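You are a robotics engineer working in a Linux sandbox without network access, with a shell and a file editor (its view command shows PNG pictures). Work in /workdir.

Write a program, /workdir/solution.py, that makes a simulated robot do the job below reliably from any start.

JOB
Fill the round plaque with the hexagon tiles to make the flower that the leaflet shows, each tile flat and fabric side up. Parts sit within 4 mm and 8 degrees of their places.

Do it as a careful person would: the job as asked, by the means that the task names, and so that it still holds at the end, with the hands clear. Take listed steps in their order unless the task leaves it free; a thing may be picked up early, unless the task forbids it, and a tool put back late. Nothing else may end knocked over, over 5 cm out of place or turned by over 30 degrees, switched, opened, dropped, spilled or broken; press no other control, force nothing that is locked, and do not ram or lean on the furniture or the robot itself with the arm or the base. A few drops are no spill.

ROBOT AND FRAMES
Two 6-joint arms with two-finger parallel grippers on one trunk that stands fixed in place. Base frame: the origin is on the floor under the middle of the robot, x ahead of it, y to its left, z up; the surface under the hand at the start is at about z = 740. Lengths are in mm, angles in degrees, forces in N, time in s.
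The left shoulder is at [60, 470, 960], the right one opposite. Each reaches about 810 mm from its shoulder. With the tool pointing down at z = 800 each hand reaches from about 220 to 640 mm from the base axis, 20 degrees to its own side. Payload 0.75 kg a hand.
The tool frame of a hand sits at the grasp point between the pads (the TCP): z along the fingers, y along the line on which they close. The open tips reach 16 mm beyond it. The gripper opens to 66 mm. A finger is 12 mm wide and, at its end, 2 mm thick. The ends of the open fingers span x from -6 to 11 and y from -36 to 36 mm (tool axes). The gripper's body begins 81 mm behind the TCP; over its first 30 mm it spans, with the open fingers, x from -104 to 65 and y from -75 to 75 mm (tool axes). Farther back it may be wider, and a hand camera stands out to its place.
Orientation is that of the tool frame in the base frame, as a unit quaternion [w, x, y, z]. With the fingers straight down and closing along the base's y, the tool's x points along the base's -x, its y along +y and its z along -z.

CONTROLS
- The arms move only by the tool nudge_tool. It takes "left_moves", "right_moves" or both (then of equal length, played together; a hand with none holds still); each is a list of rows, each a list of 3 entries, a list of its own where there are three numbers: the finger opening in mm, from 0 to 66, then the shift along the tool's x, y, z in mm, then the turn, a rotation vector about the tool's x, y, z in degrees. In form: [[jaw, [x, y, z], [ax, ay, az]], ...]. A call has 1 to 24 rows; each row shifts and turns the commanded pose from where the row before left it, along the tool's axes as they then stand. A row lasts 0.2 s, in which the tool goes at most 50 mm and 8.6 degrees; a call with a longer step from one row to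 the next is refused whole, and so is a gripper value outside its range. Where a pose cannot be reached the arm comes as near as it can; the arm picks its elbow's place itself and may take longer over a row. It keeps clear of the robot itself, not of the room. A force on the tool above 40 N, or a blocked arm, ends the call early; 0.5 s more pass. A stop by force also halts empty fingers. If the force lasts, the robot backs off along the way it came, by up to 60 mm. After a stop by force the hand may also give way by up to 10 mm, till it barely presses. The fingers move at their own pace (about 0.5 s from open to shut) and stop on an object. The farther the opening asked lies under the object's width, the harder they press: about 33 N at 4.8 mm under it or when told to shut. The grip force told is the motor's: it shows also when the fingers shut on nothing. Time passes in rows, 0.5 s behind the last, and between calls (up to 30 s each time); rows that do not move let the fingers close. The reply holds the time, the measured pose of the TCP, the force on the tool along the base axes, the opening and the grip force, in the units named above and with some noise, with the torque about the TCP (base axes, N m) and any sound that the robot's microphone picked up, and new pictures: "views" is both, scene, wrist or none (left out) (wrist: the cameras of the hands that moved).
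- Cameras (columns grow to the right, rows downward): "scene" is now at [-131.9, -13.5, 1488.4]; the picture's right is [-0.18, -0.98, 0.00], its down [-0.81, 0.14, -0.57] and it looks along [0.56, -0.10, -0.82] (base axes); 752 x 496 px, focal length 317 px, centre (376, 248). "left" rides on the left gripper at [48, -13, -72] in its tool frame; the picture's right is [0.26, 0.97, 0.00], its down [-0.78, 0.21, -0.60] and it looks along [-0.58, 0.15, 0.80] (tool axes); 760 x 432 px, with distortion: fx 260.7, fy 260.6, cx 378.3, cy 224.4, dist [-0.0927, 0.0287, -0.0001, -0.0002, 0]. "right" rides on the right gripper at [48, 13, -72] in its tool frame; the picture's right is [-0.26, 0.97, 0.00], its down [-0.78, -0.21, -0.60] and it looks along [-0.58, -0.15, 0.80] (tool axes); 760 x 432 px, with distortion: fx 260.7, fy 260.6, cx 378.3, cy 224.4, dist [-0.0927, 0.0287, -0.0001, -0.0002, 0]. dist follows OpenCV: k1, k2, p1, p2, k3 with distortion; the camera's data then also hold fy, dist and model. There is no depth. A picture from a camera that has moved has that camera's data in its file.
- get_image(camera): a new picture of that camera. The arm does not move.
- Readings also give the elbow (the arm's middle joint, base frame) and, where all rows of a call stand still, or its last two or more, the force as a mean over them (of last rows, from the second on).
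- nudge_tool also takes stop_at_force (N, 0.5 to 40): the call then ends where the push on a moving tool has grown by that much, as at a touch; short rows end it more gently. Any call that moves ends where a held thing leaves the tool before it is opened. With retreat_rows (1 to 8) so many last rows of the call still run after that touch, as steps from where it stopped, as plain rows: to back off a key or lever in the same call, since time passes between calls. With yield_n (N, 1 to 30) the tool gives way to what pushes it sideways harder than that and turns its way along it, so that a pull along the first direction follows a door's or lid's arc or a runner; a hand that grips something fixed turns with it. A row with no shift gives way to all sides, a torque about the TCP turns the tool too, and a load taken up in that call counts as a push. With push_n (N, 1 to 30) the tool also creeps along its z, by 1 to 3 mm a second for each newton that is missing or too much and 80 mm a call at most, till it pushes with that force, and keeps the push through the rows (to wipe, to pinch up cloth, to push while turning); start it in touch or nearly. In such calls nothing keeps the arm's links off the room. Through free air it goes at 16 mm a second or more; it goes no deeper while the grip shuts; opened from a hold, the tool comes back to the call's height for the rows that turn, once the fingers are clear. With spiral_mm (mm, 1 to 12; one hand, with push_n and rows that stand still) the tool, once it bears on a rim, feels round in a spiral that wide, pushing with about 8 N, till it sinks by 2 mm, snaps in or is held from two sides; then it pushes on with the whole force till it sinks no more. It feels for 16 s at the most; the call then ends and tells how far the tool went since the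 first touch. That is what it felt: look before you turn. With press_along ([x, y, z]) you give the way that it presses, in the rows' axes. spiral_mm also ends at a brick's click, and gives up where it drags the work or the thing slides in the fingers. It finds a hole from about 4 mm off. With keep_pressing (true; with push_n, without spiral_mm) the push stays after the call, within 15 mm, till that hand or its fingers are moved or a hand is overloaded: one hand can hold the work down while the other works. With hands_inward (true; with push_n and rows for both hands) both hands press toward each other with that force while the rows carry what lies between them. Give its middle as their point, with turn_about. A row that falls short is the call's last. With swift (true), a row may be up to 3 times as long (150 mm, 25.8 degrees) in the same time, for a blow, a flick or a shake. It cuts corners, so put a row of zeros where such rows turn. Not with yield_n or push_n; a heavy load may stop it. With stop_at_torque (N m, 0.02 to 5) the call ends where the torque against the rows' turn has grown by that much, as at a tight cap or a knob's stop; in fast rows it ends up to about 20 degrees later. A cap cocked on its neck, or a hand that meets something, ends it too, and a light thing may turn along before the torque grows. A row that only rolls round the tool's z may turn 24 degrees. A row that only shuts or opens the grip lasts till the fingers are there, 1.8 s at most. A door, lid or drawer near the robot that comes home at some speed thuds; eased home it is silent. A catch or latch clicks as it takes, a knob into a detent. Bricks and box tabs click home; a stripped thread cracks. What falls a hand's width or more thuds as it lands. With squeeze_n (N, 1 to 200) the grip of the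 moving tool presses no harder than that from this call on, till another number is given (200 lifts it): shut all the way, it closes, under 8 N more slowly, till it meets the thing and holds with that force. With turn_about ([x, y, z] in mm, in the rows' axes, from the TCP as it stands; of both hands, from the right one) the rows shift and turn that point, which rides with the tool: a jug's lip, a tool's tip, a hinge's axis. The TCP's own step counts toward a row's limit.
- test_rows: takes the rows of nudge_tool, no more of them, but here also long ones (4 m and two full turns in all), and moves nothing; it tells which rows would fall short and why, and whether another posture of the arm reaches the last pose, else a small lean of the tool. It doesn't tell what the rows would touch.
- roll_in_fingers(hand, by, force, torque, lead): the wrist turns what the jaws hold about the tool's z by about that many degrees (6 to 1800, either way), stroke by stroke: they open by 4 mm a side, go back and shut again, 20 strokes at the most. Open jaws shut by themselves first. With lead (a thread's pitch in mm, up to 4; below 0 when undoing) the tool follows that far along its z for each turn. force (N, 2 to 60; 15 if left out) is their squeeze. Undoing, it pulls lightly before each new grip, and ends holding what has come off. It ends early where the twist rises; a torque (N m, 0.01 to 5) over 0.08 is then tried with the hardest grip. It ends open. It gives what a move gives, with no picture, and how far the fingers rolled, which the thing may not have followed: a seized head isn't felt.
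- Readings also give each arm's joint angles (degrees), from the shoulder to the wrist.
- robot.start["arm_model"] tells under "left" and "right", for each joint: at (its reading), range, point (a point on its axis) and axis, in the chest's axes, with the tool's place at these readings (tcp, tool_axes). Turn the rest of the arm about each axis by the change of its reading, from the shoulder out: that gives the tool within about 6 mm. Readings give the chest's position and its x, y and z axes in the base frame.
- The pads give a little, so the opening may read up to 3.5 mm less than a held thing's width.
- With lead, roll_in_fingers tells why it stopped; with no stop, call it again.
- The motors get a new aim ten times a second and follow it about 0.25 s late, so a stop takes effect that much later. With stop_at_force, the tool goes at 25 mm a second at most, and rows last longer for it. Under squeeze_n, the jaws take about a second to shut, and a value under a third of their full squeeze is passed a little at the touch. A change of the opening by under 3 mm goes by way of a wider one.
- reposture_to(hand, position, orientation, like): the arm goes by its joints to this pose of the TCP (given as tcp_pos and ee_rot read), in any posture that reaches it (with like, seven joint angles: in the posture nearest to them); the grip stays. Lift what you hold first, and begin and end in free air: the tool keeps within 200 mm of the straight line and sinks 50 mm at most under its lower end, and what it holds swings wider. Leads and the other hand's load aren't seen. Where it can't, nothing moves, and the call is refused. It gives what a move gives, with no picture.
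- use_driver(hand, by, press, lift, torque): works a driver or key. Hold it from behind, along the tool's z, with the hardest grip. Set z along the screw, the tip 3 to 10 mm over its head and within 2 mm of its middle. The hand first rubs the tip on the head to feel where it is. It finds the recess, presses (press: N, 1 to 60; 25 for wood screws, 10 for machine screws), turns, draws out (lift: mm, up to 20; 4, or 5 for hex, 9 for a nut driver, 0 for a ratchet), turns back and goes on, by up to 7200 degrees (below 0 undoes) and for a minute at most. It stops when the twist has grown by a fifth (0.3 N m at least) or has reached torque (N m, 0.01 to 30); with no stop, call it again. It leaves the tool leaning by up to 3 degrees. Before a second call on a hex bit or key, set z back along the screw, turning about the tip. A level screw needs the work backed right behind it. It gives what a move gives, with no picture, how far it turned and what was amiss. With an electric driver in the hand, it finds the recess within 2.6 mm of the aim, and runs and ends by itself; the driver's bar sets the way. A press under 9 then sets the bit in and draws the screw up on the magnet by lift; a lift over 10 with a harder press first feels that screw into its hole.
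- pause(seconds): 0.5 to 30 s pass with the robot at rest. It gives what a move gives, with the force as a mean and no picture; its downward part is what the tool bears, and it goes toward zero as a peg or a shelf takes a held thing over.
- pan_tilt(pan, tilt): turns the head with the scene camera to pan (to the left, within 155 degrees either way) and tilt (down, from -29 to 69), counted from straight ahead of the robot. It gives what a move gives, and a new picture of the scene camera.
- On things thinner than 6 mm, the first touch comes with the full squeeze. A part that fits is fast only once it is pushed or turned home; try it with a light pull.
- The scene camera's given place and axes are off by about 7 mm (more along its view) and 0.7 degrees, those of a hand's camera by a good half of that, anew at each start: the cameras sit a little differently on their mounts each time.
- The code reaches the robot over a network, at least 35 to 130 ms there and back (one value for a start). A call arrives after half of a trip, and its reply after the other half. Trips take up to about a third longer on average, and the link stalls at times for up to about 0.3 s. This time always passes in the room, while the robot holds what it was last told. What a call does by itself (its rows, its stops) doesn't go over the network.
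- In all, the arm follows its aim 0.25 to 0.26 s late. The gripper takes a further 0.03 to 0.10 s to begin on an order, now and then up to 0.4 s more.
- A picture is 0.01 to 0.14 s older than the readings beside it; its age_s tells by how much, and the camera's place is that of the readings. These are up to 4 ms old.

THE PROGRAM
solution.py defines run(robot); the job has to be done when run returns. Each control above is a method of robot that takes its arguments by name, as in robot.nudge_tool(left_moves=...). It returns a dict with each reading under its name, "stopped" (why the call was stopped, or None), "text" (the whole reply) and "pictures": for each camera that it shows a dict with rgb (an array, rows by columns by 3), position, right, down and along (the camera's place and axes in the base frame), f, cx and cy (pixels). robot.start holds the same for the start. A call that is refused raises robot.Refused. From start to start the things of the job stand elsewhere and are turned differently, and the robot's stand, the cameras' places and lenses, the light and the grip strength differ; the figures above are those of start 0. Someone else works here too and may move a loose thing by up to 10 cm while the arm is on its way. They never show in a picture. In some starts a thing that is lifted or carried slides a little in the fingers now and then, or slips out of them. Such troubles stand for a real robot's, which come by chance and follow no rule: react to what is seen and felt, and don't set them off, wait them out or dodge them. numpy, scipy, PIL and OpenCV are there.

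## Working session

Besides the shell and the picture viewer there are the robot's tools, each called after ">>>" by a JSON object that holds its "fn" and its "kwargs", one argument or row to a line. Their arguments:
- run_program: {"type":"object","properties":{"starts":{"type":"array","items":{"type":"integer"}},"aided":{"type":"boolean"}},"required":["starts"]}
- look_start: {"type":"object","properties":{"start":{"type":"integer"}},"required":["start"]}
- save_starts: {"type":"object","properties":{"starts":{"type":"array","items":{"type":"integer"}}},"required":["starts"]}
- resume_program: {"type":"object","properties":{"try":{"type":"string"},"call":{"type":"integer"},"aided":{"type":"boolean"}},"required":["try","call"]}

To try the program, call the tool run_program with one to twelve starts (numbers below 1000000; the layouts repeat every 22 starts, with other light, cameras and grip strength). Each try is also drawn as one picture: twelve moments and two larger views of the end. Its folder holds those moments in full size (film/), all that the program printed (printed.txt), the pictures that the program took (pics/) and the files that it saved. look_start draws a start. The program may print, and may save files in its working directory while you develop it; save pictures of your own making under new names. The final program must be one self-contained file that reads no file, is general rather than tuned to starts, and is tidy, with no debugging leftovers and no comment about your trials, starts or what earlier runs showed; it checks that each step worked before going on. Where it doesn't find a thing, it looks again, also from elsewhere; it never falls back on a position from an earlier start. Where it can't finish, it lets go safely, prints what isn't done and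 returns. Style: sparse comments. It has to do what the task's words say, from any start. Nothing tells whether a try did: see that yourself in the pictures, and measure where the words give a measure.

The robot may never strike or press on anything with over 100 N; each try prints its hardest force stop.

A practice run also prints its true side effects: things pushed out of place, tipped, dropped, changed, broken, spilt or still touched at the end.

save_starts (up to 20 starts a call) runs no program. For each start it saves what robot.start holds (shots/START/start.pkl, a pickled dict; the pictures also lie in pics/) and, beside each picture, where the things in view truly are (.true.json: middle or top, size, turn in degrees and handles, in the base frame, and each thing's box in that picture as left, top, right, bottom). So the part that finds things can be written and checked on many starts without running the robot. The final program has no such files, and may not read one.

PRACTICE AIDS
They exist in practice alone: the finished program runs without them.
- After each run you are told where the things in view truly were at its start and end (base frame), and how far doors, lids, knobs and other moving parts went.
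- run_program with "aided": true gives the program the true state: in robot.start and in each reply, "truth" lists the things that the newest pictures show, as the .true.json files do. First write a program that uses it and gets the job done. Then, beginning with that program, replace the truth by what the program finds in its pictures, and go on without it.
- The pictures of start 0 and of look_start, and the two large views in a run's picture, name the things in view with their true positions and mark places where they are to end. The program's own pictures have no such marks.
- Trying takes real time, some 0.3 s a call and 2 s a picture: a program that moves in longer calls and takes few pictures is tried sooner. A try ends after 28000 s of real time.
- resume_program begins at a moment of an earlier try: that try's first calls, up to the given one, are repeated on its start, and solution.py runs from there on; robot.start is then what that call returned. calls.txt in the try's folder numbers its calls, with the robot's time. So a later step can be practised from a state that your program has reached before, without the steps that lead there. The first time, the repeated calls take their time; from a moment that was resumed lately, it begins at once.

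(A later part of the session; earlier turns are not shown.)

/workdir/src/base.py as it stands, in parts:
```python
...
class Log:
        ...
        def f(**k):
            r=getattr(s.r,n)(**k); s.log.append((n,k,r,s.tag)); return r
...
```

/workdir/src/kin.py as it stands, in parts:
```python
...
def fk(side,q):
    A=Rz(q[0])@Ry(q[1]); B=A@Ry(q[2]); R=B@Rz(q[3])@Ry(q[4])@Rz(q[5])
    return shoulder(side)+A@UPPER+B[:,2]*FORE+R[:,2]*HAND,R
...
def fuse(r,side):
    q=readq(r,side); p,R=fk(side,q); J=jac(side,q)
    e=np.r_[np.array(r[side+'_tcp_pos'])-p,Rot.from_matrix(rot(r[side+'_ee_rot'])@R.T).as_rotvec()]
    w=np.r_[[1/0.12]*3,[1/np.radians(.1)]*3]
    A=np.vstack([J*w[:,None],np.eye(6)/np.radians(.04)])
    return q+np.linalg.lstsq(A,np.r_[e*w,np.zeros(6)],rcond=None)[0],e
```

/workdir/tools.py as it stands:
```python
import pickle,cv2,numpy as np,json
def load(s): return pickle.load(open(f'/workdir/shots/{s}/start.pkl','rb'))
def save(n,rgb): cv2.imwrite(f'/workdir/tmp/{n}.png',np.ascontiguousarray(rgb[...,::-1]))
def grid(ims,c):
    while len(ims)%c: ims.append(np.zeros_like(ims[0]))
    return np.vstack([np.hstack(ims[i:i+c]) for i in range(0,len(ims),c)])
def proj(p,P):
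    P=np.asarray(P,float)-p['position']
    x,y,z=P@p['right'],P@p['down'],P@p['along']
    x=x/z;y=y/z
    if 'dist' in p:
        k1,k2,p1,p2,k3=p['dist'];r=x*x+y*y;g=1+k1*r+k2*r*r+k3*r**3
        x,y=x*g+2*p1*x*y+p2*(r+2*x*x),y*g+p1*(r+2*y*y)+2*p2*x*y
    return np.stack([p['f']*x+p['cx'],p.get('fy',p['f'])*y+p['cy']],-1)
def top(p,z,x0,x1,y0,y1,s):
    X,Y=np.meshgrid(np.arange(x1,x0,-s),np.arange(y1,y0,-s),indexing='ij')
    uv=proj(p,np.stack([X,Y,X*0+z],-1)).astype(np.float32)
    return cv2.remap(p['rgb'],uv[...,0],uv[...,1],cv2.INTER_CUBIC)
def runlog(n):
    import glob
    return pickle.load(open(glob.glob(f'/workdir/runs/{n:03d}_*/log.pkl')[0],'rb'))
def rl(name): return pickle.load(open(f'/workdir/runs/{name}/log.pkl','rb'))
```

View /workdir/tmp/a.png

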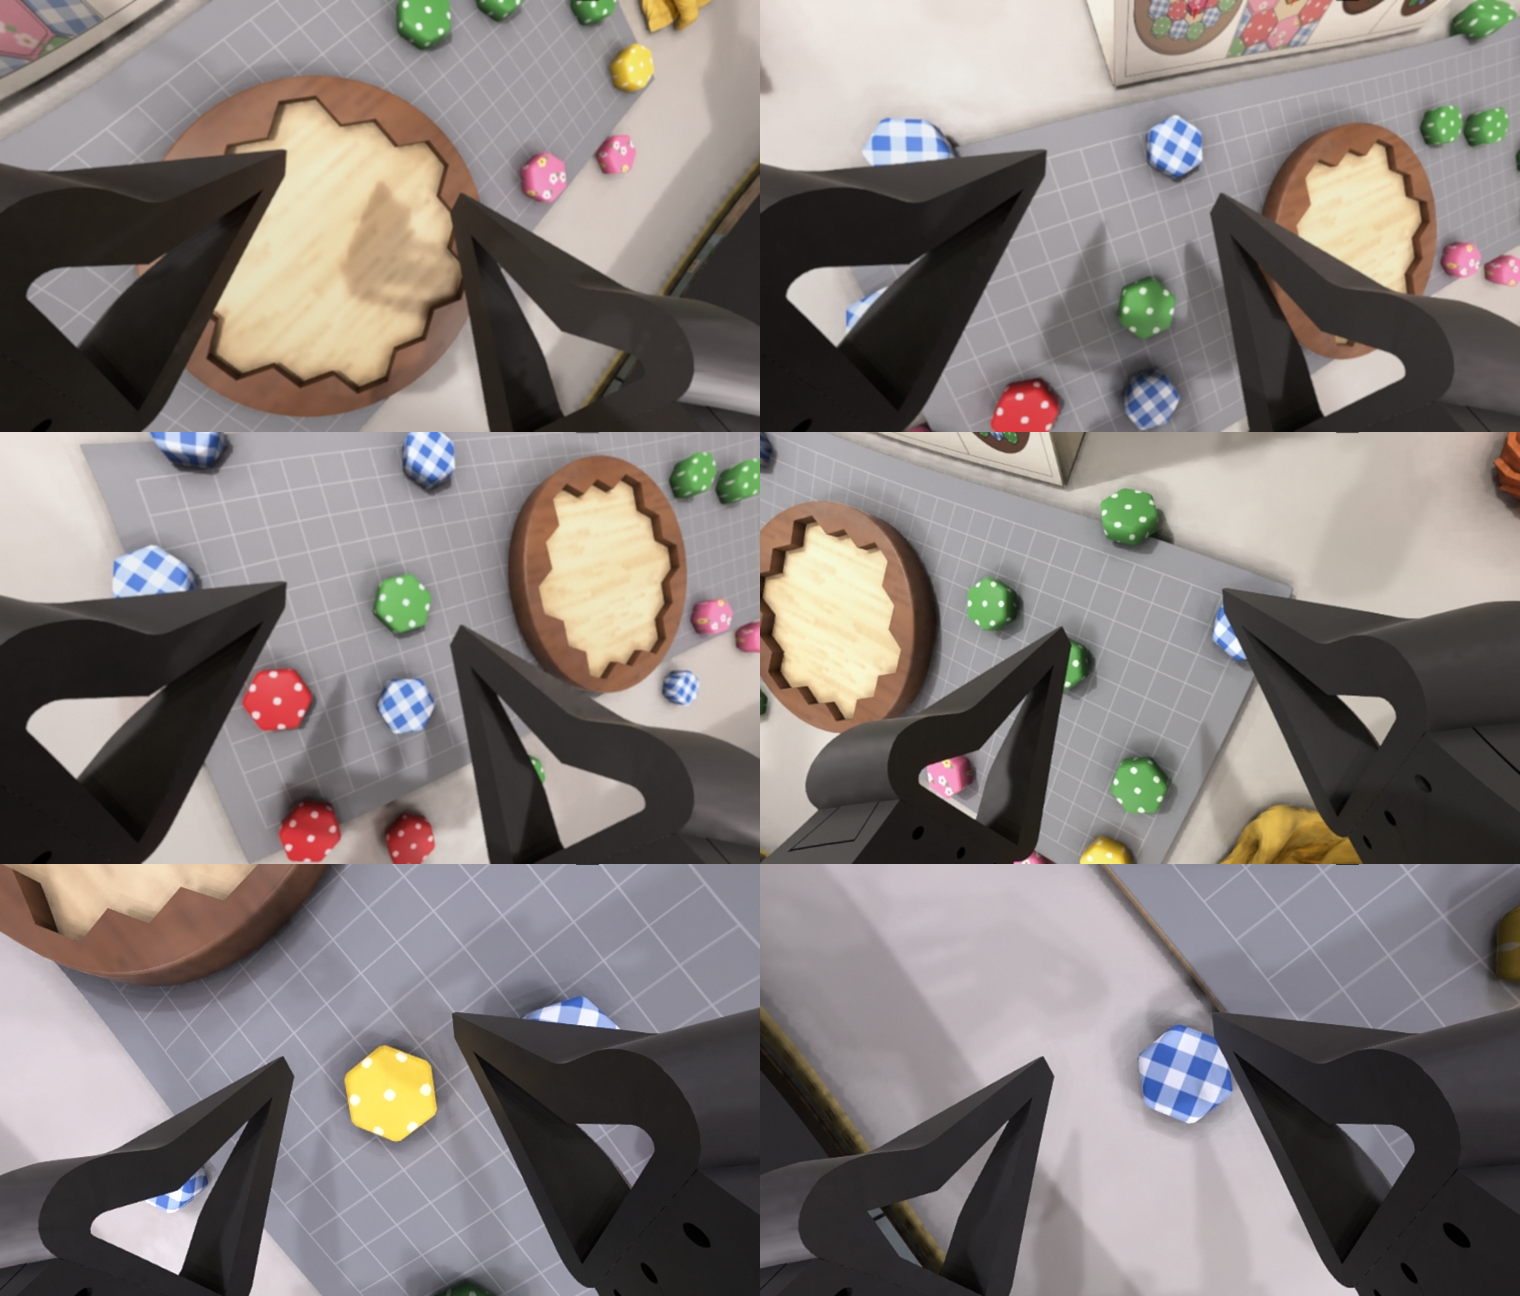

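```bash
cd /workdir; cat > v1.py <<'E'
from tools import *
L=rl('004_start2');M=rl('003_start0')
def z(p,u,v,r): return cv2.resize(p['rgb'][max(v-r,0):max(v-r,0)+2*r,u-r:u+r],(420,420),interpolation=cv2.INTER_CUBIC)
save('a',grid([z(M[53][2]['pictures']['right'],390,229,60),z(M[54][2]['pictures']['right'],400,229,70),z(M[55][2]['pictures']['right'],425,210,60),z(L[31][2]['pictures']['left'],632,68,35),z(L[31][2]['pictures']['left'],615,155,35),z(L[46][2]['pictures']['left'],428,30,35)],3))
import glob
for s in range(20):
    d=json.load(open(f'shots/{s}/pics/000_scene.true.json'))
    r=load(s)
    print(s,sorted(set(tuple(t['foot_top_z']) for t in d['things'] if t['tilt']==0)),[(t['tilt'],t['foot_top_z'][1]) for t in d['things'] if t['tilt']>0],r['chest position'])
E
python3 v1.py
```

```text
0 [(740.0, 758.0), (751.0, 769.0)] [(17, 771.0)] [0.1, 0.1, 960.3]
1 [(740.0, 758.0), (751.0, 769.0)] [(20, 775.0), (18, 773.0)] [0.1, -0.1, 960.0]
2 [(740.0, 758.0), (751.0, 769.0)] [(25, 779.0)] [0.1, 0.0, 960.3]
3 [(740.0, 758.0), (751.0, 769.0)] [(28, 782.0), (15, 770.0), (30, 781.0), (25, 774.0), (20, 775.0)] [0.0, 0.2, 959.9]
4 [(740.0, 758.0), (751.0, 769.0)] [(17, 772.0), (17, 773.0), (17, 770.0)] [0.1, 0.1, 960.0]
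5 [(740.0, 758.0), (751.0, 769.0)] [(23, 778.0)] [-0.0, 0.1, 960.1]
6 [(740.0, 758.0), (751.0, 769.0)] [(15, 771.0), (18, 773.0)] [0.1, -0.1, 960.1]
7 [(740.0, 758.0), (751.0, 769.0)] [(18, 774.0), (16, 772.0), (17, 774.0), (28, 780.0)] [0.0, 0.1, 960.1]
8 [(740.0, 758.0), (751.0, 769.0)] [(20, 775.0), (17, 770.0), (20, 777.0), (18, 773.0)] [-0.1, 0.1, 960.1]
9 [(740.0, 758.0), (751.0, 769.0)] [(18, 774.0), (17, 770.0), (18, 774.0), (17, 772.0)] [-0.0, -0.0, 960.0]
10 [(740.0, 758.0), (751.0, 769.0)] [(17, 773.0)] [0.1, 0.0, 960.1]
11 [(740.0, 758.0), (751.0, 769.0)] [] [-0.1, -0.0, 959.9]
12 [(740.0, 758.0), (751.0, 769.0)] [] [-0.1, -0.2, 959.9]
13 [(740.0, 758.0), (751.0, 769.0)] [(29, 783.0), (17, 773.0), (16, 772.0)] [0.2, -0.2, 960.2]
14 [(740.0, 758.0), (751.0, 769.0)] [(16, 772.0), (23, 779.0), (30, 782.0)] [-0.3, -0.0, 960.0]
15 [(740.0, 758.0), (751.0, 769.0)] [(16, 772.0), (17, 773.0)] [0.1, 0.0, 960.0]
16 [(740.0, 758.0), (751.0, 769.0)] [(17, 772.0), (15, 772.0)] [-0.1, -0.0, 960.1]
17 [(740.0, 758.0), (751.0, 769.0)] [(17, 773.0), (17, 773.0)] [0.1, 0.1, 960.2]
18 [(740.0, 758.0), (751.0, 769.0)] [(16, 772.0)] [0.0, -0.0, 959.9]
19 [(740.0, 758.0), (751.0, 769.0)] [(23, 778.0), (20, 775.0), (24, 776.0), (20, 775.0)] [0.1, 0.1, 960.1]
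```

View /workdir/tmp/a.png

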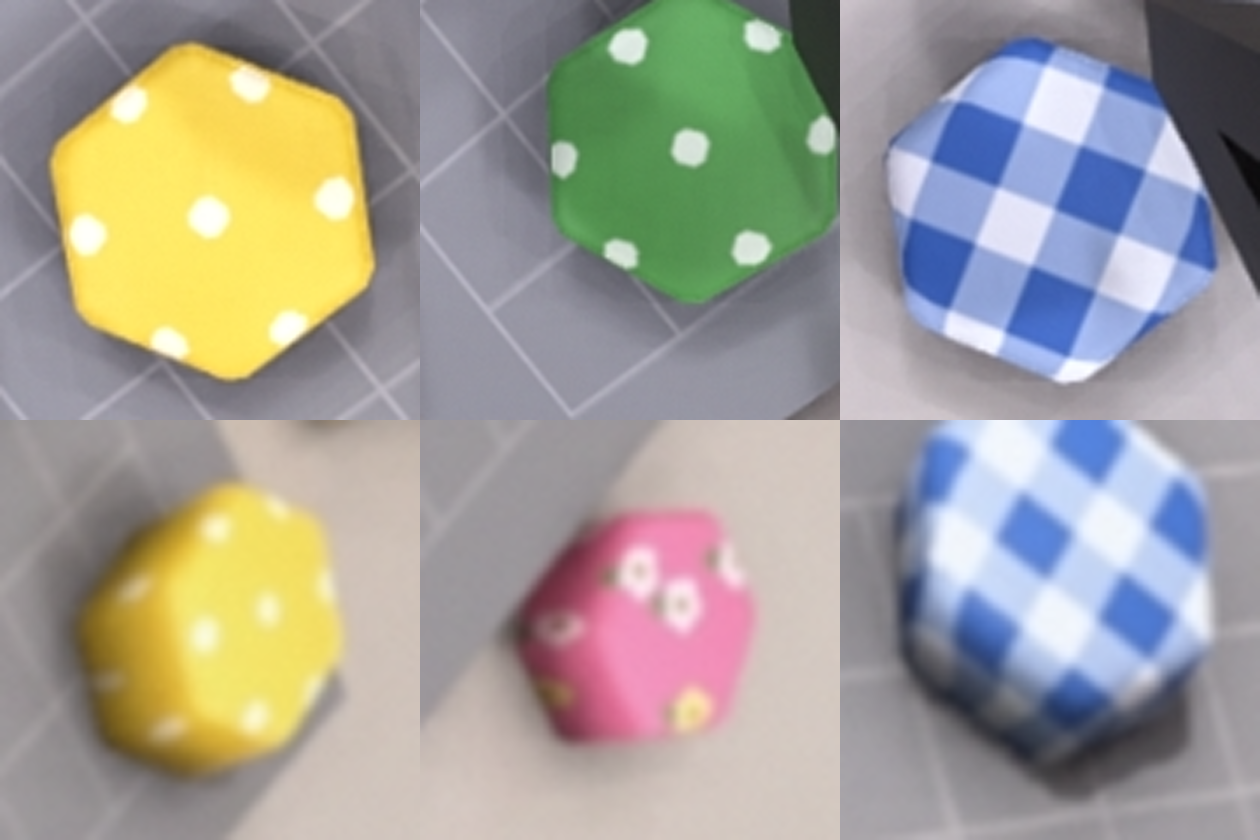

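```bash
cd /workdir; cat > v1.py <<'E'
from tools import *
ims=[top(rl(n)[i][2]['pictures']['scene'],745,200,1000,-750,750,2) for n,i in (('003_start0',2),('004_start2',5),('004_start7',5),('004_start8',5),('004_start11',5))]
ims.append(top(load(1)['pictures']['scene'],745,200,1000,-750,750,2))
save('a',grid(ims,2))
E
python3 v1.py
```

```text
(no output)
```

View /workdir/tmp/a.png

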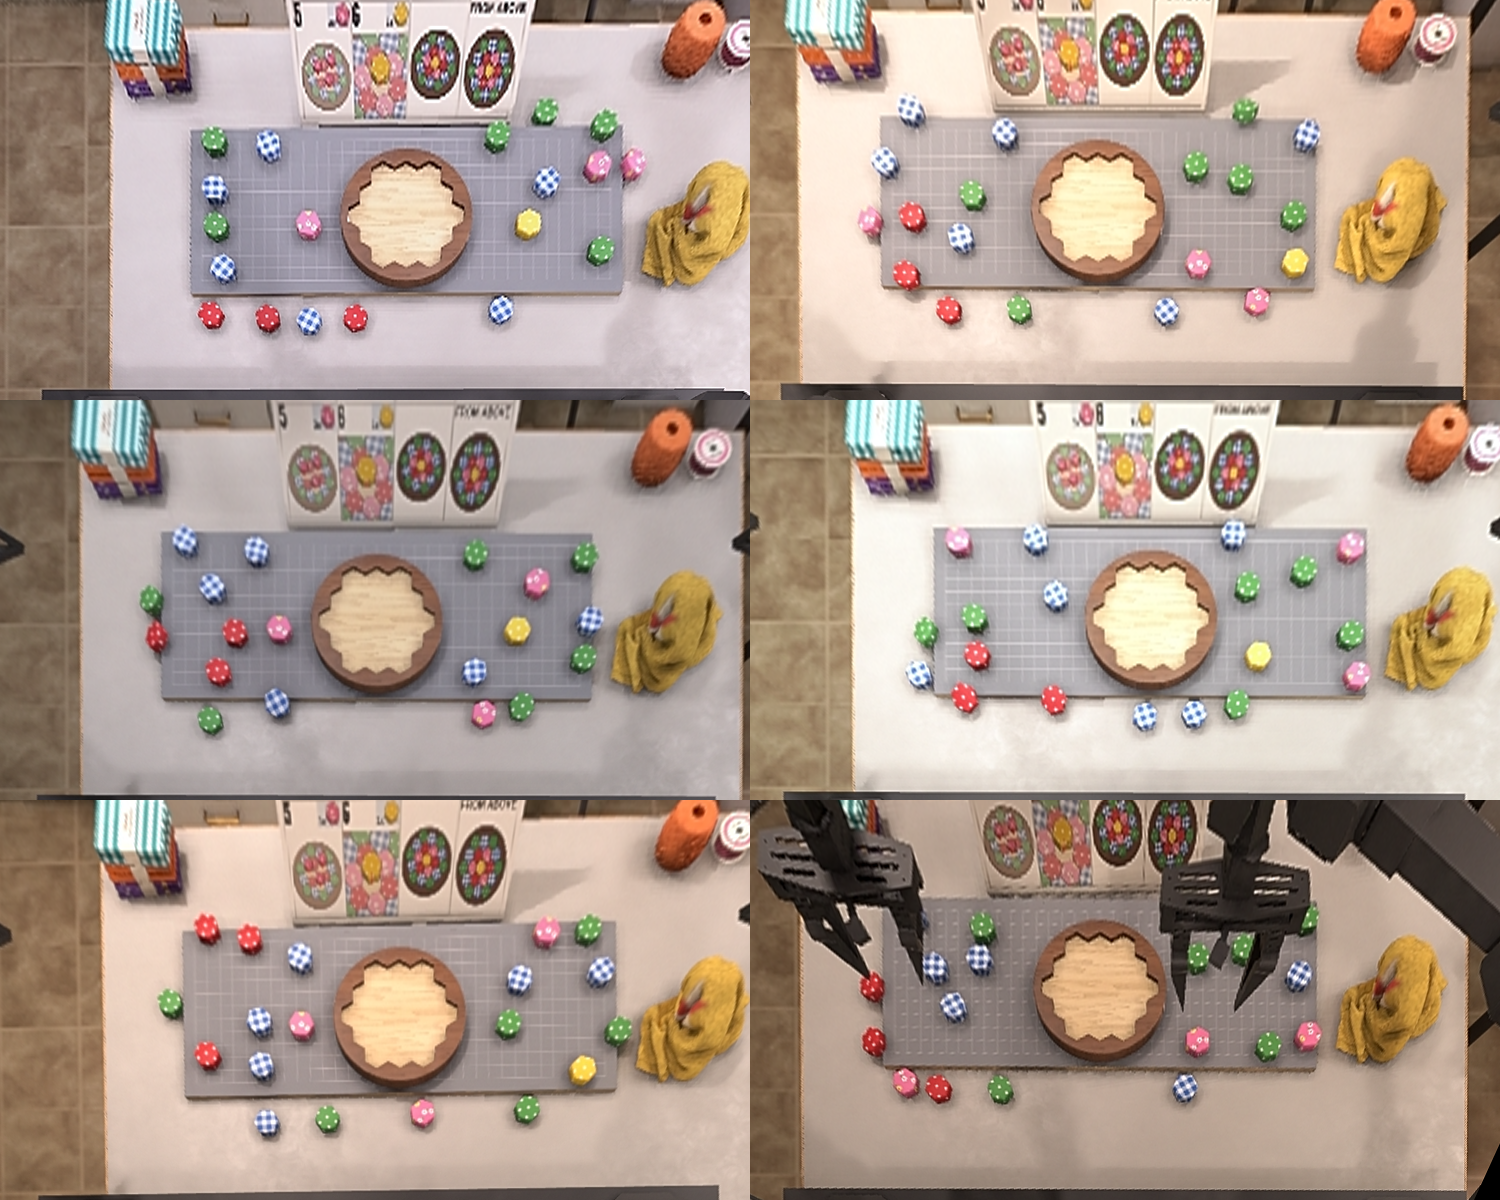

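```bash
cd /workdir; ls runs/004_start2 runs/004_start2/pics | head -30; head -8 runs/004_start2/calls.txt | cut -c1-200; mkdir -p p; cat > p/1_geom.py <<'E'
"""Fill the round plaque with hexagon tiles to make the flower that the leaflet shows.

Lengths are in mm and poses are 4 x 4 matrices. A tile's frame lies at its middle, with x toward a
corner and z out of the fabric side. The plaque's frame lies at its middle, level with its rim.
"""
from dataclasses import dataclass

import cv2
import numpy as np
from scipy.optimize import least_squares, linear_sum_assignment
from scipy.spatial.transform import Rotation

DEG = np.pi / 180
UP = np.array([0.0, 0.0, 1.0])

TABLE_Z, MAT_Z, RIM_Z = 740.0, 751.0, 775.0
PLAQUE_RADIUS, RECESS, PITCH, WALL = 128.0, 8.0, 45.0, 22.4
APOTHEM, CORNER, HALF, BEVEL = 22.0, 25.4, 9.0, 1.5


class Setback(Exception):
    """A step did not work, so the job has to look again before it goes on."""


# ---------------------------------------------------------------- geometry

def about_z(angle):
    c, s = np.cos(angle), np.sin(angle)
    return np.array([[c, -s, 0], [s, c, 0], [0, 0, 1.0]])


def about_y(angle):
    c, s = np.cos(angle), np.sin(angle)
    return np.array([[c, 0, s], [0, 1.0, 0], [-s, 0, c]])


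def toward(angle):
    return np.stack([np.cos(angle), np.sin(angle), np.zeros_like(angle)], -1)


def length(v):
    return np.linalg.norm(v, axis=-1)


def unit(v):
    return v / length(v)[..., None]


def wrap(angle, period=2 * np.pi):
    return (angle + period / 2) % period - period / 2


def pose(place=(0, 0, 0), axes=np.eye(3)):
    frame = np.eye(4)
    frame[:3, :3], frame[:3, 3] = axes, place
    return frame


def inverse(frame):
    return pose(-frame[:3, 3] @ frame[:3, :3], frame[:3, :3].T)


def carry(frame, points):
    return points @ frame[:3, :3].T + frame[:3, 3]


def shifted(frame, by):
    return pose(frame[:3, 3] + by, frame[:3, :3])


def from_twist(twist):
    return pose(twist[:3], cv2.Rodrigues(np.array(twist[3:], float))[0])


def to_twist(frame):
    return np.r_[frame[:3, 3], Rotation.from_matrix(frame[:3, :3]).as_rotvec()]


def yaw_of(frame):
    return np.arctan2(frame[1, 0] - frame[0, 1], frame[0, 0] + frame[1, 1])


def tilt_of(frame):
    return np.arccos(np.clip(frame[2, 2], -1, 1))


def apart(a, b):
    return length(a[:2, 3] - b[:2, 3])


def leaning(heading, lean):
    """Tool axes with the fingers leaning outward along the heading and the hand camera on top."""
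    return about_z(heading) @ about_y(-lean) @ np.diag([1.0, -1.0, -1.0])


# ---------------------------------------------------------------- the flower

SIDES = toward(np.arange(30, 390, 60) * DEG)
STEPS = (("green", 2.0, range(30, 390, 60)), ("blue", 3 ** 0.5, range(0, 360, 60)),
         ("red", 1.0, (30, 150, 270)), ("pink", 1.0, (90, 210, 330)), ("yellow", 0.0, (0,)))
CELL_COLOURS = [colour for colour, _, angles in STEPS for _ in angles]
CELLS = np.array([PITCH * ring * toward(angle * DEG) + (HALF - RECESS) * UP
                  for _, ring, angles in STEPS for angle in angles])
# For each side of each cell, the cell beyond it, or None at the wall of the recess.
BEYOND = [[next(iter(np.flatnonzero(length(CELLS - cell - PITCH * side) < 1)), None) for side in SIDES]
          for cell in CELLS]


@dataclass(eq=False)
class Tile:
    colour: str
    frame: np.ndarray


E
cat > p/2_vision.py <<'E'
# ---------------------------------------------------------------- seeing

# Range of hue (degrees) and least saturation.
COLOURS = {"green": (112, 170, 0.25), "blue": (-155, -98, 0.15), "red": (-9, 12, 0.42),
           "pink": (-50, -9, 0.22), "yellow": (60, 108, 0.36), "rim": (12, 46, 0.2)}
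TILE_COLOURS = [step[0] for step in STEPS]


def chroma(rgb):
    red, green, blue = np.moveaxis(rgb, -1, 0)
    return (red - green + 1j * (green - blue)) / (np.maximum(np.maximum(red, green), blue) + 6)


def likeness(tint, colour):
    low, high, least = COLOURS[colour]
    hue = np.angle(tint, deg=True)
    return (np.clip(np.minimum(hue - low, high - hue) / 6 + 0.5, 0, 1)
            * np.clip((abs(tint) - least) / 0.08 + 0.5, 0, 1))


def colour_cast(rgb):
    pixels = rgb[::3, ::3].reshape(-1, 3).astype(np.float32)
    grey = pixels[(abs(chroma(pixels)) < 0.17) & (pixels.min(1) > 80) & (pixels.max(1) < 250)]
    if len(grey) < 200:
        return np.ones(3, np.float32)
    return np.median(grey / grey.mean(1, keepdims=True), axis=0)


def prism(apothem, half):
    ring = toward(np.arange(6) * 60 * DEG) * apothem / np.cos(30 * DEG)
    return np.vstack([ring + half * UP, ring - half * UP])


def ring_kernel(inner, outer, step):
    span = np.arange(-int(outer / step), int(outer / step) + 1) * step
    radius = np.hypot(span[:, None], span)
    kernel = ((radius >= inner) & (radius <= outer)).astype(np.float32)
    return kernel / kernel.sum()


class View:
    """A picture, the pose of its camera, and a mask of what the hand hides in it."""

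    def __init__(self, picture, frame, cast):
        self.rgb = cv2.GaussianBlur(picture["rgb"].astype(np.float32) / cast, (0, 0), 0.6)
        self.frame, self.eye = frame, frame[:3, 3]
        self.focal = np.array([picture["f"], picture.get("fy", picture["f"])])
        self.centre = np.array([picture["cx"], picture["cy"]])
        self.bend = picture.get("dist", (0, 0))[:2]
        self.clear = np.ones(self.rgb.shape[:2], np.uint8)

    def project(self, points):
        local = (points - self.eye) @ self.frame[:3, :3]
        flat = np.clip(local[..., :2] / np.maximum(local[..., 2:], 1.0), -4, 4)
        square = flat[..., :1] ** 2 + flat[..., 1:] ** 2
        flat = flat * (1 + square * (self.bend[0] + square * self.bend[1]))
        return (flat * self.focal + self.centre).astype(np.float32)

    def sample(self, points, clear=None):
        at = self.project(points)
        seen = cv2.remap(self.clear if clear is None else clear, at, None, cv2.INTER_NEAREST)
        return cv2.remap(self.rgb, at, None, cv2.INTER_LINEAR), seen > 0

    def without(self, bodies):
        """The mask of what is in sight when these convex bodies are in the way as well."""
        clear = self.clear.copy()
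        for corners in bodies:
            cv2.fillConvexPoly(clear, cv2.convexHull(np.int32(self.project(corners).round())), 0)
        return clear


class Plan:
    """A view laid out from above on a level plane."""

    def __init__(self, view, height, step=3.0, middle=(560, 0), half=(320, 720)):
        x, y = (np.arange(m - h, m + h, step) for m, h in zip(middle, half))
        self.points = np.stack(np.broadcast_arrays(x[:, None], y, height), -1)
        self.step = step
        self.rgb, self.seen = view.sample(self.points)
        self.tint = chroma(self.rgb)

    def share(self, colour, inner, outer):
        mask = np.float32(likeness(self.tint, colour) * self.seen)
        return cv2.filter2D(mask, -1, ring_kernel(inner, outer, self.step), borderType=cv2.BORDER_CONSTANT)

    def near(self, place, radius):
        return length(self.points[..., :2] - place[:2]) < radius

    def peak(self, score):
        index = np.unravel_index(score.argmax(), score.shape)
        return self.points[index], score[index]

    def plaque(self):
        place, score = self.peak(self.share("rim", 110, 126) - self.share("rim", 138, 154))
        return place if score > 0.15 else None

    def spots(self, least=0.3):
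        """Tile-sized patches of the tiles' colours as (strength, tile), the strongest first."""
        found = []
        for colour in TILE_COLOURS:
            score = self.share(colour, 0, 23) - 1.5 * self.share(colour, 38, 50)
            for _ in range(12):
                place, strength = self.peak(score)
                if strength < least:
                    break
                found.append((strength, Tile(colour, pose(place))))
                score[self.near(place, 38)] = 0
        return sorted(found, key=lambda spot: -spot[0])


def tile_edges():
    """Points along the edges of a tile's core, with their directions and the two faces that meet there."""
    corners = prism(APOTHEM - BEVEL, HALF - BEVEL)
    rows = []
    for k in range(6):
        after = (k + 1) % 6
        for a, b, face, count in ((k, after, UP, 8), (k + 6, after + 6, -UP, 8), (k, k + 6, SIDES[k - 1], 2)):
            for part in (np.arange(count) + 0.7) / (count + 0.4):
                edge = corners[b] - corners[a]
                rows.append((corners[a] + part * edge, unit(edge), face, SIDES[k]))
    return np.moveaxis(np.array(rows), 1, 0)


TILE_EDGES = tile_edges()


def tile_outline(eye, covered=()):
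    """The outline of a tile seen from the eye: points, their directions and their outward normals."""
    points, along, face, side = TILE_EDGES
    sight = eye - points
    keep = ((sight * face).sum(1) > BEVEL) != ((sight * side).sum(1) > BEVEL)
    for normal in covered:
        keep &= (face[:, 2] > 0.5) | ((side @ normal < 0.9) & (face @ normal < 0.9))
    points, along = points[keep], along[keep]
    out = unit(np.cross(sight[keep], along))
    out *= np.sign((out * points).sum(1))[:, None]
    return points + BEVEL * out, along, out


def plaque_edges():
    """Points along the rim's outer and inner edges, with the wall's normal and its top and foot."""
    rows = [(*PLAQUE_RADIUS * toward(a), *toward(a), -1.5, MAT_Z - RIM_Z) for a in np.arange(0, 360, 3) * DEG]
    for cell, beyond in zip(CELLS, BEYOND):
        for side, other in zip(SIDES, beyond):
            if other is None:
                rows += [(*(cell + WALL * side + s * np.cross(UP, side)), *-side, 0, -RECESS) for s in range(-8, 9, 4)]
    return np.array(rows)


PLAQUE_EDGES = plaque_edges()


def plaque_outline(eye):
    points, normal = PLAQUE_EDGES[:, :3].copy(), PLAQUE_EDGES[:, 3:6]
    facing = ((eye - points) * normal).sum(1) > 0
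    points[:, 2] = np.where(facing, PLAQUE_EDGES[:, 7], PLAQUE_EDGES[:, 6])
    along = np.cross(UP, normal)
    return points, along, unit(np.cross(along, eye - points))


def finger_section(opening, back, sign):
    """The corners of a finger's section that far behind its tip: top outer and inner, bottom inner and outer."""
    top, bottom, inner = 9.32 + 0.208 * back, -0.54 - 0.334 * back, opening / 2
    outer = inner + 1.91 + 0.411 * back
    return np.array([(x, sign * y, 16 - back)
                     for x, y in ((top, outer), (top, inner), (bottom, inner + 0.087 * back), (bottom, outer))])


def finger_outline(eye, opening):
    rows = []
    for sign in (-1, 1):
        tip, root = finger_section(opening, 0, sign), finger_section(opening, 27, sign)
        for a, b, out in ((tip[0], root[0], (1, 0, 0)), (tip[2], root[2], (-1, 0, 0)), (tip[1], tip[2], UP)):
            rows += [(a + part * (b - a), unit(b - a), out) for part in np.linspace(0.2, 0.85, 7)]
    points, along, hint = np.moveaxis(np.array(rows), 1, 0)
    out = unit(np.cross(along, eye - points))
    middle = np.c_[np.full(len(points), 4.0), np.sign(points[:, 1]) * (opening / 2 + 3), np.zeros(len(points))]
    return points, along, out * np.sign((out * (points - middle)).sum(1))[:, None]


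def trace(view, frame, outline, colour, reach, clear=None):
    """Search across an outline, by reach pixels, for where its colour ends (None: where darkness ends).

    Gives the points in sight and for each the plane through the eye and the edge found, scaled so that
    distances from it are in pixels. The plane is zero where no edge shows.
    """
    points, along, out = outline
    world, along, out = carry(frame, points), along @ frame[:3, :3].T, out @ frame[:3, :3].T
    keep = view.sample(world[None], clear)[1][0] if len(points) else []
    if not np.any(keep):
        return np.zeros((0, 3)), np.zeros((0, 3))
    points, world, along, out = points[keep], world[keep], along[keep], out[keep]
    pixel = 1 / np.maximum(length(view.project(world + out) - view.project(world)), 0.01)
    steps = np.arange(-reach - 3, reach + 3.1, 0.5)
    rgb, seen = view.sample(world[:, None] + (out * pixel[:, None])[:, None] * steps[:, None], clear)

    def window(values, shift):
        return values[:, 6 + shift:len(steps) - 6 + shift]

    slope = length(window(rgb, 2) - window(rgb, -2))
    if colour is None:
        level = rgb.sum(-1)
        drop = 1 - window(level, -4) / (window(level, 4) + 1)
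    else:
        inside = likeness(chroma(rgb), colour)
        drop = sum(window(inside, -k) - window(inside, k) for k in (3, 4, 5, 6)) / 4
    usable = window(seen, -5) & window(seen, 0) & window(seen, 5)
    score = np.clip(drop, 0, 1) ** 2 * np.sqrt(slope) * usable
    best, rows, offsets = score.argmax(1), np.arange(len(points)), steps[6:-6]
    weight = slope ** 4 * (abs(offsets - offsets[best, None]) <= 1.5) + 1e-9
    shift = weight @ offsets / weight.sum(1)
    planes = unit(np.cross(world + out * (shift * pixel)[:, None] - view.eye, along)) / pixel[:, None]
    found = score[rows, best] > 0.4
    keep = found | usable[:, len(offsets) // 2]
    return points[keep], (planes * found[:, None])[keep]


@dataclass
class Fit:
    frame: np.ndarray
    hits: float
    share: float
    weight: np.ndarray


def fit(view, frame, edges, spread, reaches, prior=None):
    """Move a frame until its outline lies on the edges that edges(frame, reach) finds.

    spread tells how far (mm, degrees) the frame may be from the prior along and about its own axes.
    """
    back = inverse(frame if prior is None else prior)
    firmness = np.diag((np.array(spread) * [1, 1, 1, DEG, DEG, DEG]) ** -2.0)
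    for reach in reaches:
        points, planes = edges(frame, reach)
        for scale in reach * np.array([0.6, 0.3, 0.2]):
            miss = ((carry(frame, points) - view.eye) * planes).sum(1)
            local = planes @ frame[:3, :3]
            slopes = np.hstack([local, np.cross(points, local)])
            weighted = slopes.T / (1 + (miss / scale) ** 2) / (0.3 * reach) ** 2
            weight = weighted @ slopes
            step = np.linalg.solve(weight + firmness, weighted @ miss + firmness @ to_twist(back @ frame))
            frame = frame @ from_twist(-step)
    miss = ((carry(frame, points) - view.eye) * planes).sum(1)
    hits = (np.exp(-miss ** 2) * planes.any(1)).sum()
    return Fit(frame, hits, hits / max(len(points), 1), weight)


def fit_tile(view, tile, spread, reaches, covered=(), prior=None):
    def edges(frame, reach):
        return trace(view, frame, tile_outline(carry(inverse(frame), view.eye), covered), tile.colour, reach)

    return fit(view, tile.frame, edges, spread, reaches, prior)


def covered_sides(cell, laid):
    return [side for side, other in zip(SIDES, BEYOND[cell]) if other is None or other in laid]


def fit_plaque(view, frame, laid, spread, reaches):
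    """Fit the rim together with the tiles that lie in it (cell: pose in the plaque's frame)."""
    def edges(frame, reach):
        eye = carry(inverse(frame), view.eye)
        clear = view.without(carry(frame @ seat, prism(APOTHEM + 1, HALF)) for seat in laid.values())
        parts = [trace(view, frame, plaque_outline(eye), "rim", reach, clear)]
        for cell, seat in laid.items():
            outline = tile_outline(carry(inverse(seat), eye), covered_sides(cell, laid))
            points, planes = trace(view, frame @ seat, [part[::2] for part in outline], CELL_COLOURS[cell], reach)
            parts.append((carry(seat, points), 0.7 * planes))
        return [np.vstack(part) for part in zip(*parts)]

    return fit(view, frame, edges, spread, reaches)


def fit_fingers(view, tool, opening):
    def edges(frame, reach):
        return trace(view, frame, finger_outline(carry(inverse(frame), view.eye), opening), None, reach, clear)

    clear = np.ones_like(view.clear)
    return fit(view, tool, edges, (4, 4, 5, 0.4, 0.4, 0.4), (30, 25, 15, 8, 4, 2, 2))


def finger_bodies(tool, opening, margin):
    """The fingers as short convex pieces, grown by the margin."""
    grow = margin * np.vstack([np.eye(3), -np.eye(3)])[:, None]
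    for sign in (-1, 1):
        for back in range(0, 75, 15):
            corners = np.vstack([finger_section(opening, back + more, sign) for more in (0, 15)])
            yield carry(tool, (corners + grow).reshape(-1, 3))


E
cat > t1.py <<'E'
from tools import *
import time
exec(open('p/1_geom.py').read()+open('p/2_vision.py').read()); exec(open('src/base.py').read()); exec(open('src/kin.py').read())
def mount0(side):
    s=1 if side=='right' else -1
    r=unit(np.array([-.2557*s,.9667,0]));a=np.array([-.5767,-.1527*s,.8025]);a=unit(a-r*(a@r))
    return pose([48.4,12.8*s,-72.4],np.c_[r,np.cross(a,r),a])
def draw(im,view,frame,outline,col=(0,255,255)):
    for u in view.project(carry(frame,outline[0])): cv2.circle(im,tuple(np.int32(u.round())),0,col,-1)
if __name__=='__main__':
  ims=[]
  for name in ('004_start2','004_start7','004_start8','004_start11'):
    L=rl(name)
    for side in ('left','right'):
      cast=None
      for i,l in enumerate(L[1:],1):
        p=l[2]['pictures'].get(side)
        if p is None: continue
        w=l[2][side+'_gripper_width']
        if cast is None: cast=colour_cast(p['rgb'])
        if w<40 or abs(l[2][side+'_tcp_pos'][1])>200: continue
        tool=pose(*fk(side,fuse(l[2],side)[0])); v=View(p,tool@mount0(side),cast)
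        t0=time.time(); f=fit_fingers(v,tool,w); t1=time.time()
        v.clear=v.without(finger_bodies(f.frame,w,1))
        c=Plan(v,RIM_Z,4).plaque(); t2=time.time()
        g=fit_plaque(v,pose(c),{},(30,30,20,6,6,8),(25,15,8,4,2,2)); t3=time.time()
        print(name[4:],side[0],i,to_twist(inverse(tool)@f.frame)/[1,1,1,DEG,DEG,DEG],round(f.share,2),c[:2],to_twist(g.frame)/[1,1,1,DEG,DEG,DEG],round(g.hits),round(g.share,2))
        im=p['rgb'].copy(); im[v.clear==0]+=np.uint8([0,0,30]); draw(im,v,g.frame,plaque_outline(carry(inverse(g.frame),v.eye)));draw(im,v,f.frame,finger_outline(carry(inverse(f.frame),v.eye),w)); ims.append(im)
  print(t1-t0,t2-t1,t3-t2)
  save('a',grid(ims[::10],2))
E
python3 t1.py
```

```text
runs/004_start2:
calls.txt
film
film.png
log.pkl
pics
printed.txt
solution.py

runs/004_start2/pics:
000_left.json
000_left.png
000_right.json
000_right.png
000_scene.json
000_scene.png
006_scene.json
006_scene.png
013_left.json
013_left.png
019_left.json
019_left.png
025_left.json
025_left.png
032_left.json
032_left.png
038_left.json
038_left.png
044_left.json
044_left.png
1 1.8 s nudge_tool
2 4.1 s reposture_to
3 6.7 s nudge_tool
4 9.0 s reposture_to
5 10.2 s pan_tilt
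6 11.2 s pause
7 13.2 s nudge_tool
8 15.0 s nudge_tool
start2 l 16 [-0.63 -2.57 -0.91  0.05 -0.13  0.07] 0.93 [540.  24.] [542.05  30.96 755.6   -1.43   1.62  -6.89] 44 0.49
start2 l 21 [-0.6  -2.57 -1.07  0.13 -0.16  0.12] 0.99 [544.  52.] [540.68  43.03 774.5    4.62  -4.58  -5.6 ] 134 0.81
start2 l 26 [-0.6  -2.62 -1.    0.05 -0.08  0.03] 0.95 [548.  60.] [541.21  47.59 770.85   5.    -4.88  -5.12] 160 0.84
start2 l 31 [-0.63 -2.62 -0.98  0.07 -0.14  0.06] 0.88 [560.  60.] [547.69  52.41 770.97   5.12  -5.4   -3.98] 152 0.8
start2 l 36 [-0.61 -2.56 -1.01  0.11 -0.17  0.14] 0.99 [532.  56.] [536.18  55.69 756.56   5.52  -4.01  -4.9 ] 179 0.82
start2 l 48 [-0.62 -2.59 -0.99  0.13 -0.16  0.11] 0.99 [548.  52.] [539.93  42.26 774.57   4.64  -4.78  -5.57] 118 0.75
start2 l 49 [-0.61 -2.6  -0.93  0.02 -0.2   0.04] 0.98 [548.  52.] [540.07  42.45 774.56   4.63  -4.71  -5.63] 109 0.74
start2 r 62 [-5.51  0.79  5.92 -0.26  0.07  0.31] 0.99 [532.  48.] [541.56  52.95 767.17  -1.02  -3.69   0.99] 71 0.77
start2 r 67 [-5.51  0.75  5.91 -0.31  0.08  0.26] 0.99 [548.  48.] [541.57  53.54 765.59  -1.39  -3.12   0.95] 114 0.79
start2 r 72 [-5.56  0.77  5.99 -0.24  0.01  0.32] 0.92 [560.  52.] [541.29  52.82 762.06  -1.54  -2.94   0.69] 144 0.88
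start2 r 77 [-5.52  0.73  5.96 -0.31  0.08  0.25] 0.97 [556.  32.] [543.5   52.24 760.4   -1.49  -3.17   0.26] 189 0.86
start2 r 82 [-5.55  0.77  6.02 -0.36  0.02  0.31] 0.89 [572.  12.] [556.62  42.26 769.76  -5.96  -1.63   6.13] 51 0.3
start2 r 94 [-5.52  0.74  5.99 -0.32  0.07  0.26] 0.87 [548.  52.] [539.99  53.83 765.43  -1.48  -3.09   0.96] 130 0.89
start2 r 95 [-5.72  0.67  6.52 -0.27  0.01  0.23] 0.86 [548.  52.] [539.99  53.7  765.37  -1.43  -3.06   0.92] 122 0.87
start7 l 16 [-3.35  2.21  7.3   0.25  0.01 -0.46] 0.92 [548.   4.] [550.31  13.27 777.11  -4.95  -3.35   4.24] 36 0.39
start7 l 21 [-3.37  2.2   7.24  0.25 -0.04 -0.48] 0.99 [548.   4.] [548.41   8.78 766.78  -3.29   4.11   5.14] 128 0.84
start7 l 26 [-3.38  2.18  7.22  0.22 -0.04 -0.47] 0.9 [544.   0.] [548.08   4.61 771.26  -3.33   4.24   4.72] 144 0.91
start7 l 31 [-3.34  2.18  7.22  0.22 -0.04 -0.46] 0.94 [536.  -4.] [541.35  -0.45 772.27  -3.51   4.32   3.63] 190 0.95
start7 l 36 [-3.35  2.19  7.23  0.23 -0.01 -0.48] 0.99 [540.  -4.] [553.51  -1.88 783.51  -4.29   3.56   4.4 ] 138 0.87
start7 l 48 [-3.37  2.19  7.29  0.25 -0.02 -0.49] 0.99 [548.   4.] [549.21   9.17 767.55  -3.1    4.1    5.18] 120 0.82
start7 l 49 [-3.42  2.2   7.38  0.25 -0.06 -0.45] 0.89 [548.   4.] [549.16   9.09 767.45  -3.12   4.09   5.13] 114 0.82
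start7 r 62 [ 0.47  1.39  4.32  0.05 -0.04  0.04] 0.92 [548.   4.] [551.51  -2.65 774.78   1.46   0.19  -1.99] 74 0.86
start7 r 67 [ 0.47  1.39  4.24 -0.02 -0.02  0.05] 0.99 [548.   0.] [550.02  -1.49 775.28   1.45   0.79  -1.61] 129 0.89
start7 r 72 [0.46 1.41 4.25 0.01 0.   0.06] 0.94 [548.   0.] [549.23  -0.05 776.08   1.7    0.89  -1.49] 142 0.92
start7 r 77 [ 0.48  1.4   4.22 -0.01 -0.04  0.04] 0.91 [544.   4.] [546.24   2.38 775.99   1.74   0.76  -0.89] 190 0.93
start7 r 82 [ 0.48  1.4   4.22  0.02 -0.01  0.06] 0.99 [544.   4.] [550.19   2.17 779.89   1.94   0.56  -1.37] 137 0.91
start7 r 94 [ 0.46  1.4   4.27 -0.04 -0.01  0.05] 0.98 [548.   0.] [550.04  -1.57 775.16   1.25   0.95  -1.56] 122 0.88
start7 r 95 [ 0.64  1.5   3.85 -0.02 -0.04  0.07] 0.99 [548.   0.] [549.81  -1.56 775.1    1.34   0.89  -1.62] 115 0.91
start8 l 16 [ 4.56  1.   -5.32  0.02  0.12 -0.01] 0.98 [536. -56.] [538.72 -57.78 779.95   0.86  -3.05  -1.22] 65 0.81
start8 l 21 [ 4.56  1.01 -5.33  0.01  0.13  0.  ] 0.96 [540. -56.] [538.87 -56.85 780.26   1.19  -2.11  -1.46] 125 0.88
start8 l 26 [ 4.54  0.99 -5.31 -0.02  0.1  -0.01] 0.94 [540. -52.] [539.03 -55.48 778.1    1.35  -1.94  -1.24] 124 0.84
start8 l 31 [ 4.55  1.03 -5.32  0.04  0.13  0.01] 0.98 [544. -52.] [542.25 -54.17 777.34   1.47  -2.04  -0.74] 175 0.82
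start8 l 36 [ 4.52  1.   -5.35  0.05  0.11  0.05] 0.82 [548. -48.] [537.56 -53.94 770.95   1.69  -1.48  -1.12] 143 0.86
start8 l 48 [ 4.54  1.02 -5.25  0.07  0.17  0.04] 0.91 [540. -56.] [538.21 -57.36 780.08   1.22  -2.    -1.49] 123 0.9
start8 l 49 [ 4.63  0.98 -5.39 -0.03  0.04  0.01] 0.89 [540. -56.] [538.   -57.27 779.99   1.22  -1.95  -1.46] 114 0.88
start8 r 62 [-1.39 -1.25 -2.72 -0.21  0.09  0.25] 0.99 [540. -32.] [538.28 -40.72 775.71  -0.8   -1.01   4.39] 61 0.87
start8 r 67 [-1.39 -1.23 -2.75 -0.21  0.07  0.27] 0.99 [540. -52.] [540.57 -50.95 771.8   -2.33  -0.48   3.9 ] 160 0.91
start8 r 72 [-1.4  -1.22 -2.72 -0.19  0.07  0.29] 0.94 [544. -60.] [541.21 -54.45 771.92  -2.31  -0.58   3.95] 191 0.97
start8 r 77 [-1.39 -1.22 -2.72 -0.19  0.03  0.29] 0.9 [548. -64.] [545.27 -59.21 773.04  -2.47  -0.88   3.79] 173 0.92
start8 r 82 [-1.39 -1.25 -2.71 -0.19  0.1   0.25] 0.99 [536. -68.] [535.03 -57.44 769.85  -1.75  -0.48   4.13] 203 0.9
start8 r 94 [-1.4  -1.22 -2.72 -0.21  0.08  0.28] 0.99 [544. -56.] [541.55 -51.5  772.26  -2.35  -0.6    3.93] 159 0.95
start8 r 95 [-1.43 -1.23 -2.6  -0.14  0.05  0.25] 0.98 [544. -56.] [541.4  -51.44 772.54  -2.28  -0.6    3.92] 150 0.94
start11 l 16 [-1.5  -4.09  7.57  0.05  0.04  0.04] 0.99 [532. -56.] [540.5  -61.46 766.16   0.15  -0.7   -2.92] 76 0.86
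start11 l 21 [-1.53 -4.08  7.68  0.14  0.03  0.05] 0.95 [548. -48.] [542.49 -50.75 761.84   1.37  -0.    -2.68] 131 0.88
start11 l 26 [-1.51 -4.07  7.56  0.07  0.05  0.06] 0.96 [556. -48.] [543.41 -48.59 762.59   1.29   0.23  -2.68] 134 0.84
start11 l 31 [-1.51 -4.06  7.56  0.08  0.05  0.06] 0.98 [544. -28.] [545.82 -45.25 763.28   1.37   0.15  -2.68] 191 0.86
start11 l 36 [-1.53 -4.08  7.62  0.03  0.06  0.02] 0.89 [552. -36.] [538.55 -47.65 762.93   0.85   0.2   -2.93] 153 0.86
start11 l 48 [-1.52 -4.07  7.59  0.1   0.01  0.07] 0.93 [552. -52.] [543.17 -50.67 762.28   1.43   0.26  -2.7 ] 123 0.88
start11 l 49 [-1.44 -4.08  7.56  0.07  0.07  0.01] 0.89 [552. -52.] [543.81 -50.09 762.35   1.42   0.25  -2.6 ] 118 0.86
start11 r 62 [-6.15 -2.88  3.05 -0.12 -0.03  0.17] 0.97 [540. -36.] [535.92 -48.98 767.87  -0.67  -0.54  -0.21] 74 0.87
start11 r 67 [-6.15 -2.86  3.03 -0.1  -0.03  0.2 ] 0.99 [536. -44.] [536.21 -45.52 769.17  -0.51  -0.57  -0.45] 165 0.92
start11 r 72 [-6.15 -2.87  3.01 -0.11 -0.05  0.18] 0.92 [536. -52.] [535.01 -45.58 768.08  -0.57  -0.82  -0.57] 190 0.94
start11 r 77 [-6.14 -2.86  3.05 -0.09 -0.02  0.24] 0.97 [544. -48.] [535.12 -46.48 767.95  -0.48  -0.95  -1.15] 162 0.9
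start11 r 82 [-6.14 -2.88  3.04 -0.09 -0.    0.17] 0.99 [536. -60.] [535.98 -45.86 764.93  -0.83  -0.47  -0.8 ] 202 0.89
start11 r 94 [-6.16 -2.86  3.07 -0.11 -0.02  0.2 ] 0.99 [540. -48.] [535.19 -45.66 769.12  -0.4   -0.73  -0.5 ] 163 0.95
start11 r 95 [-6.14 -2.86  3.08 -0.07 -0.01  0.18] 0.99 [536. -44.] [535.16 -45.62 769.04  -0.42  -0.75  -0.5 ] 155 0.94
0.010532617568969727 0.013035774230957031 0.010900735855102539
```

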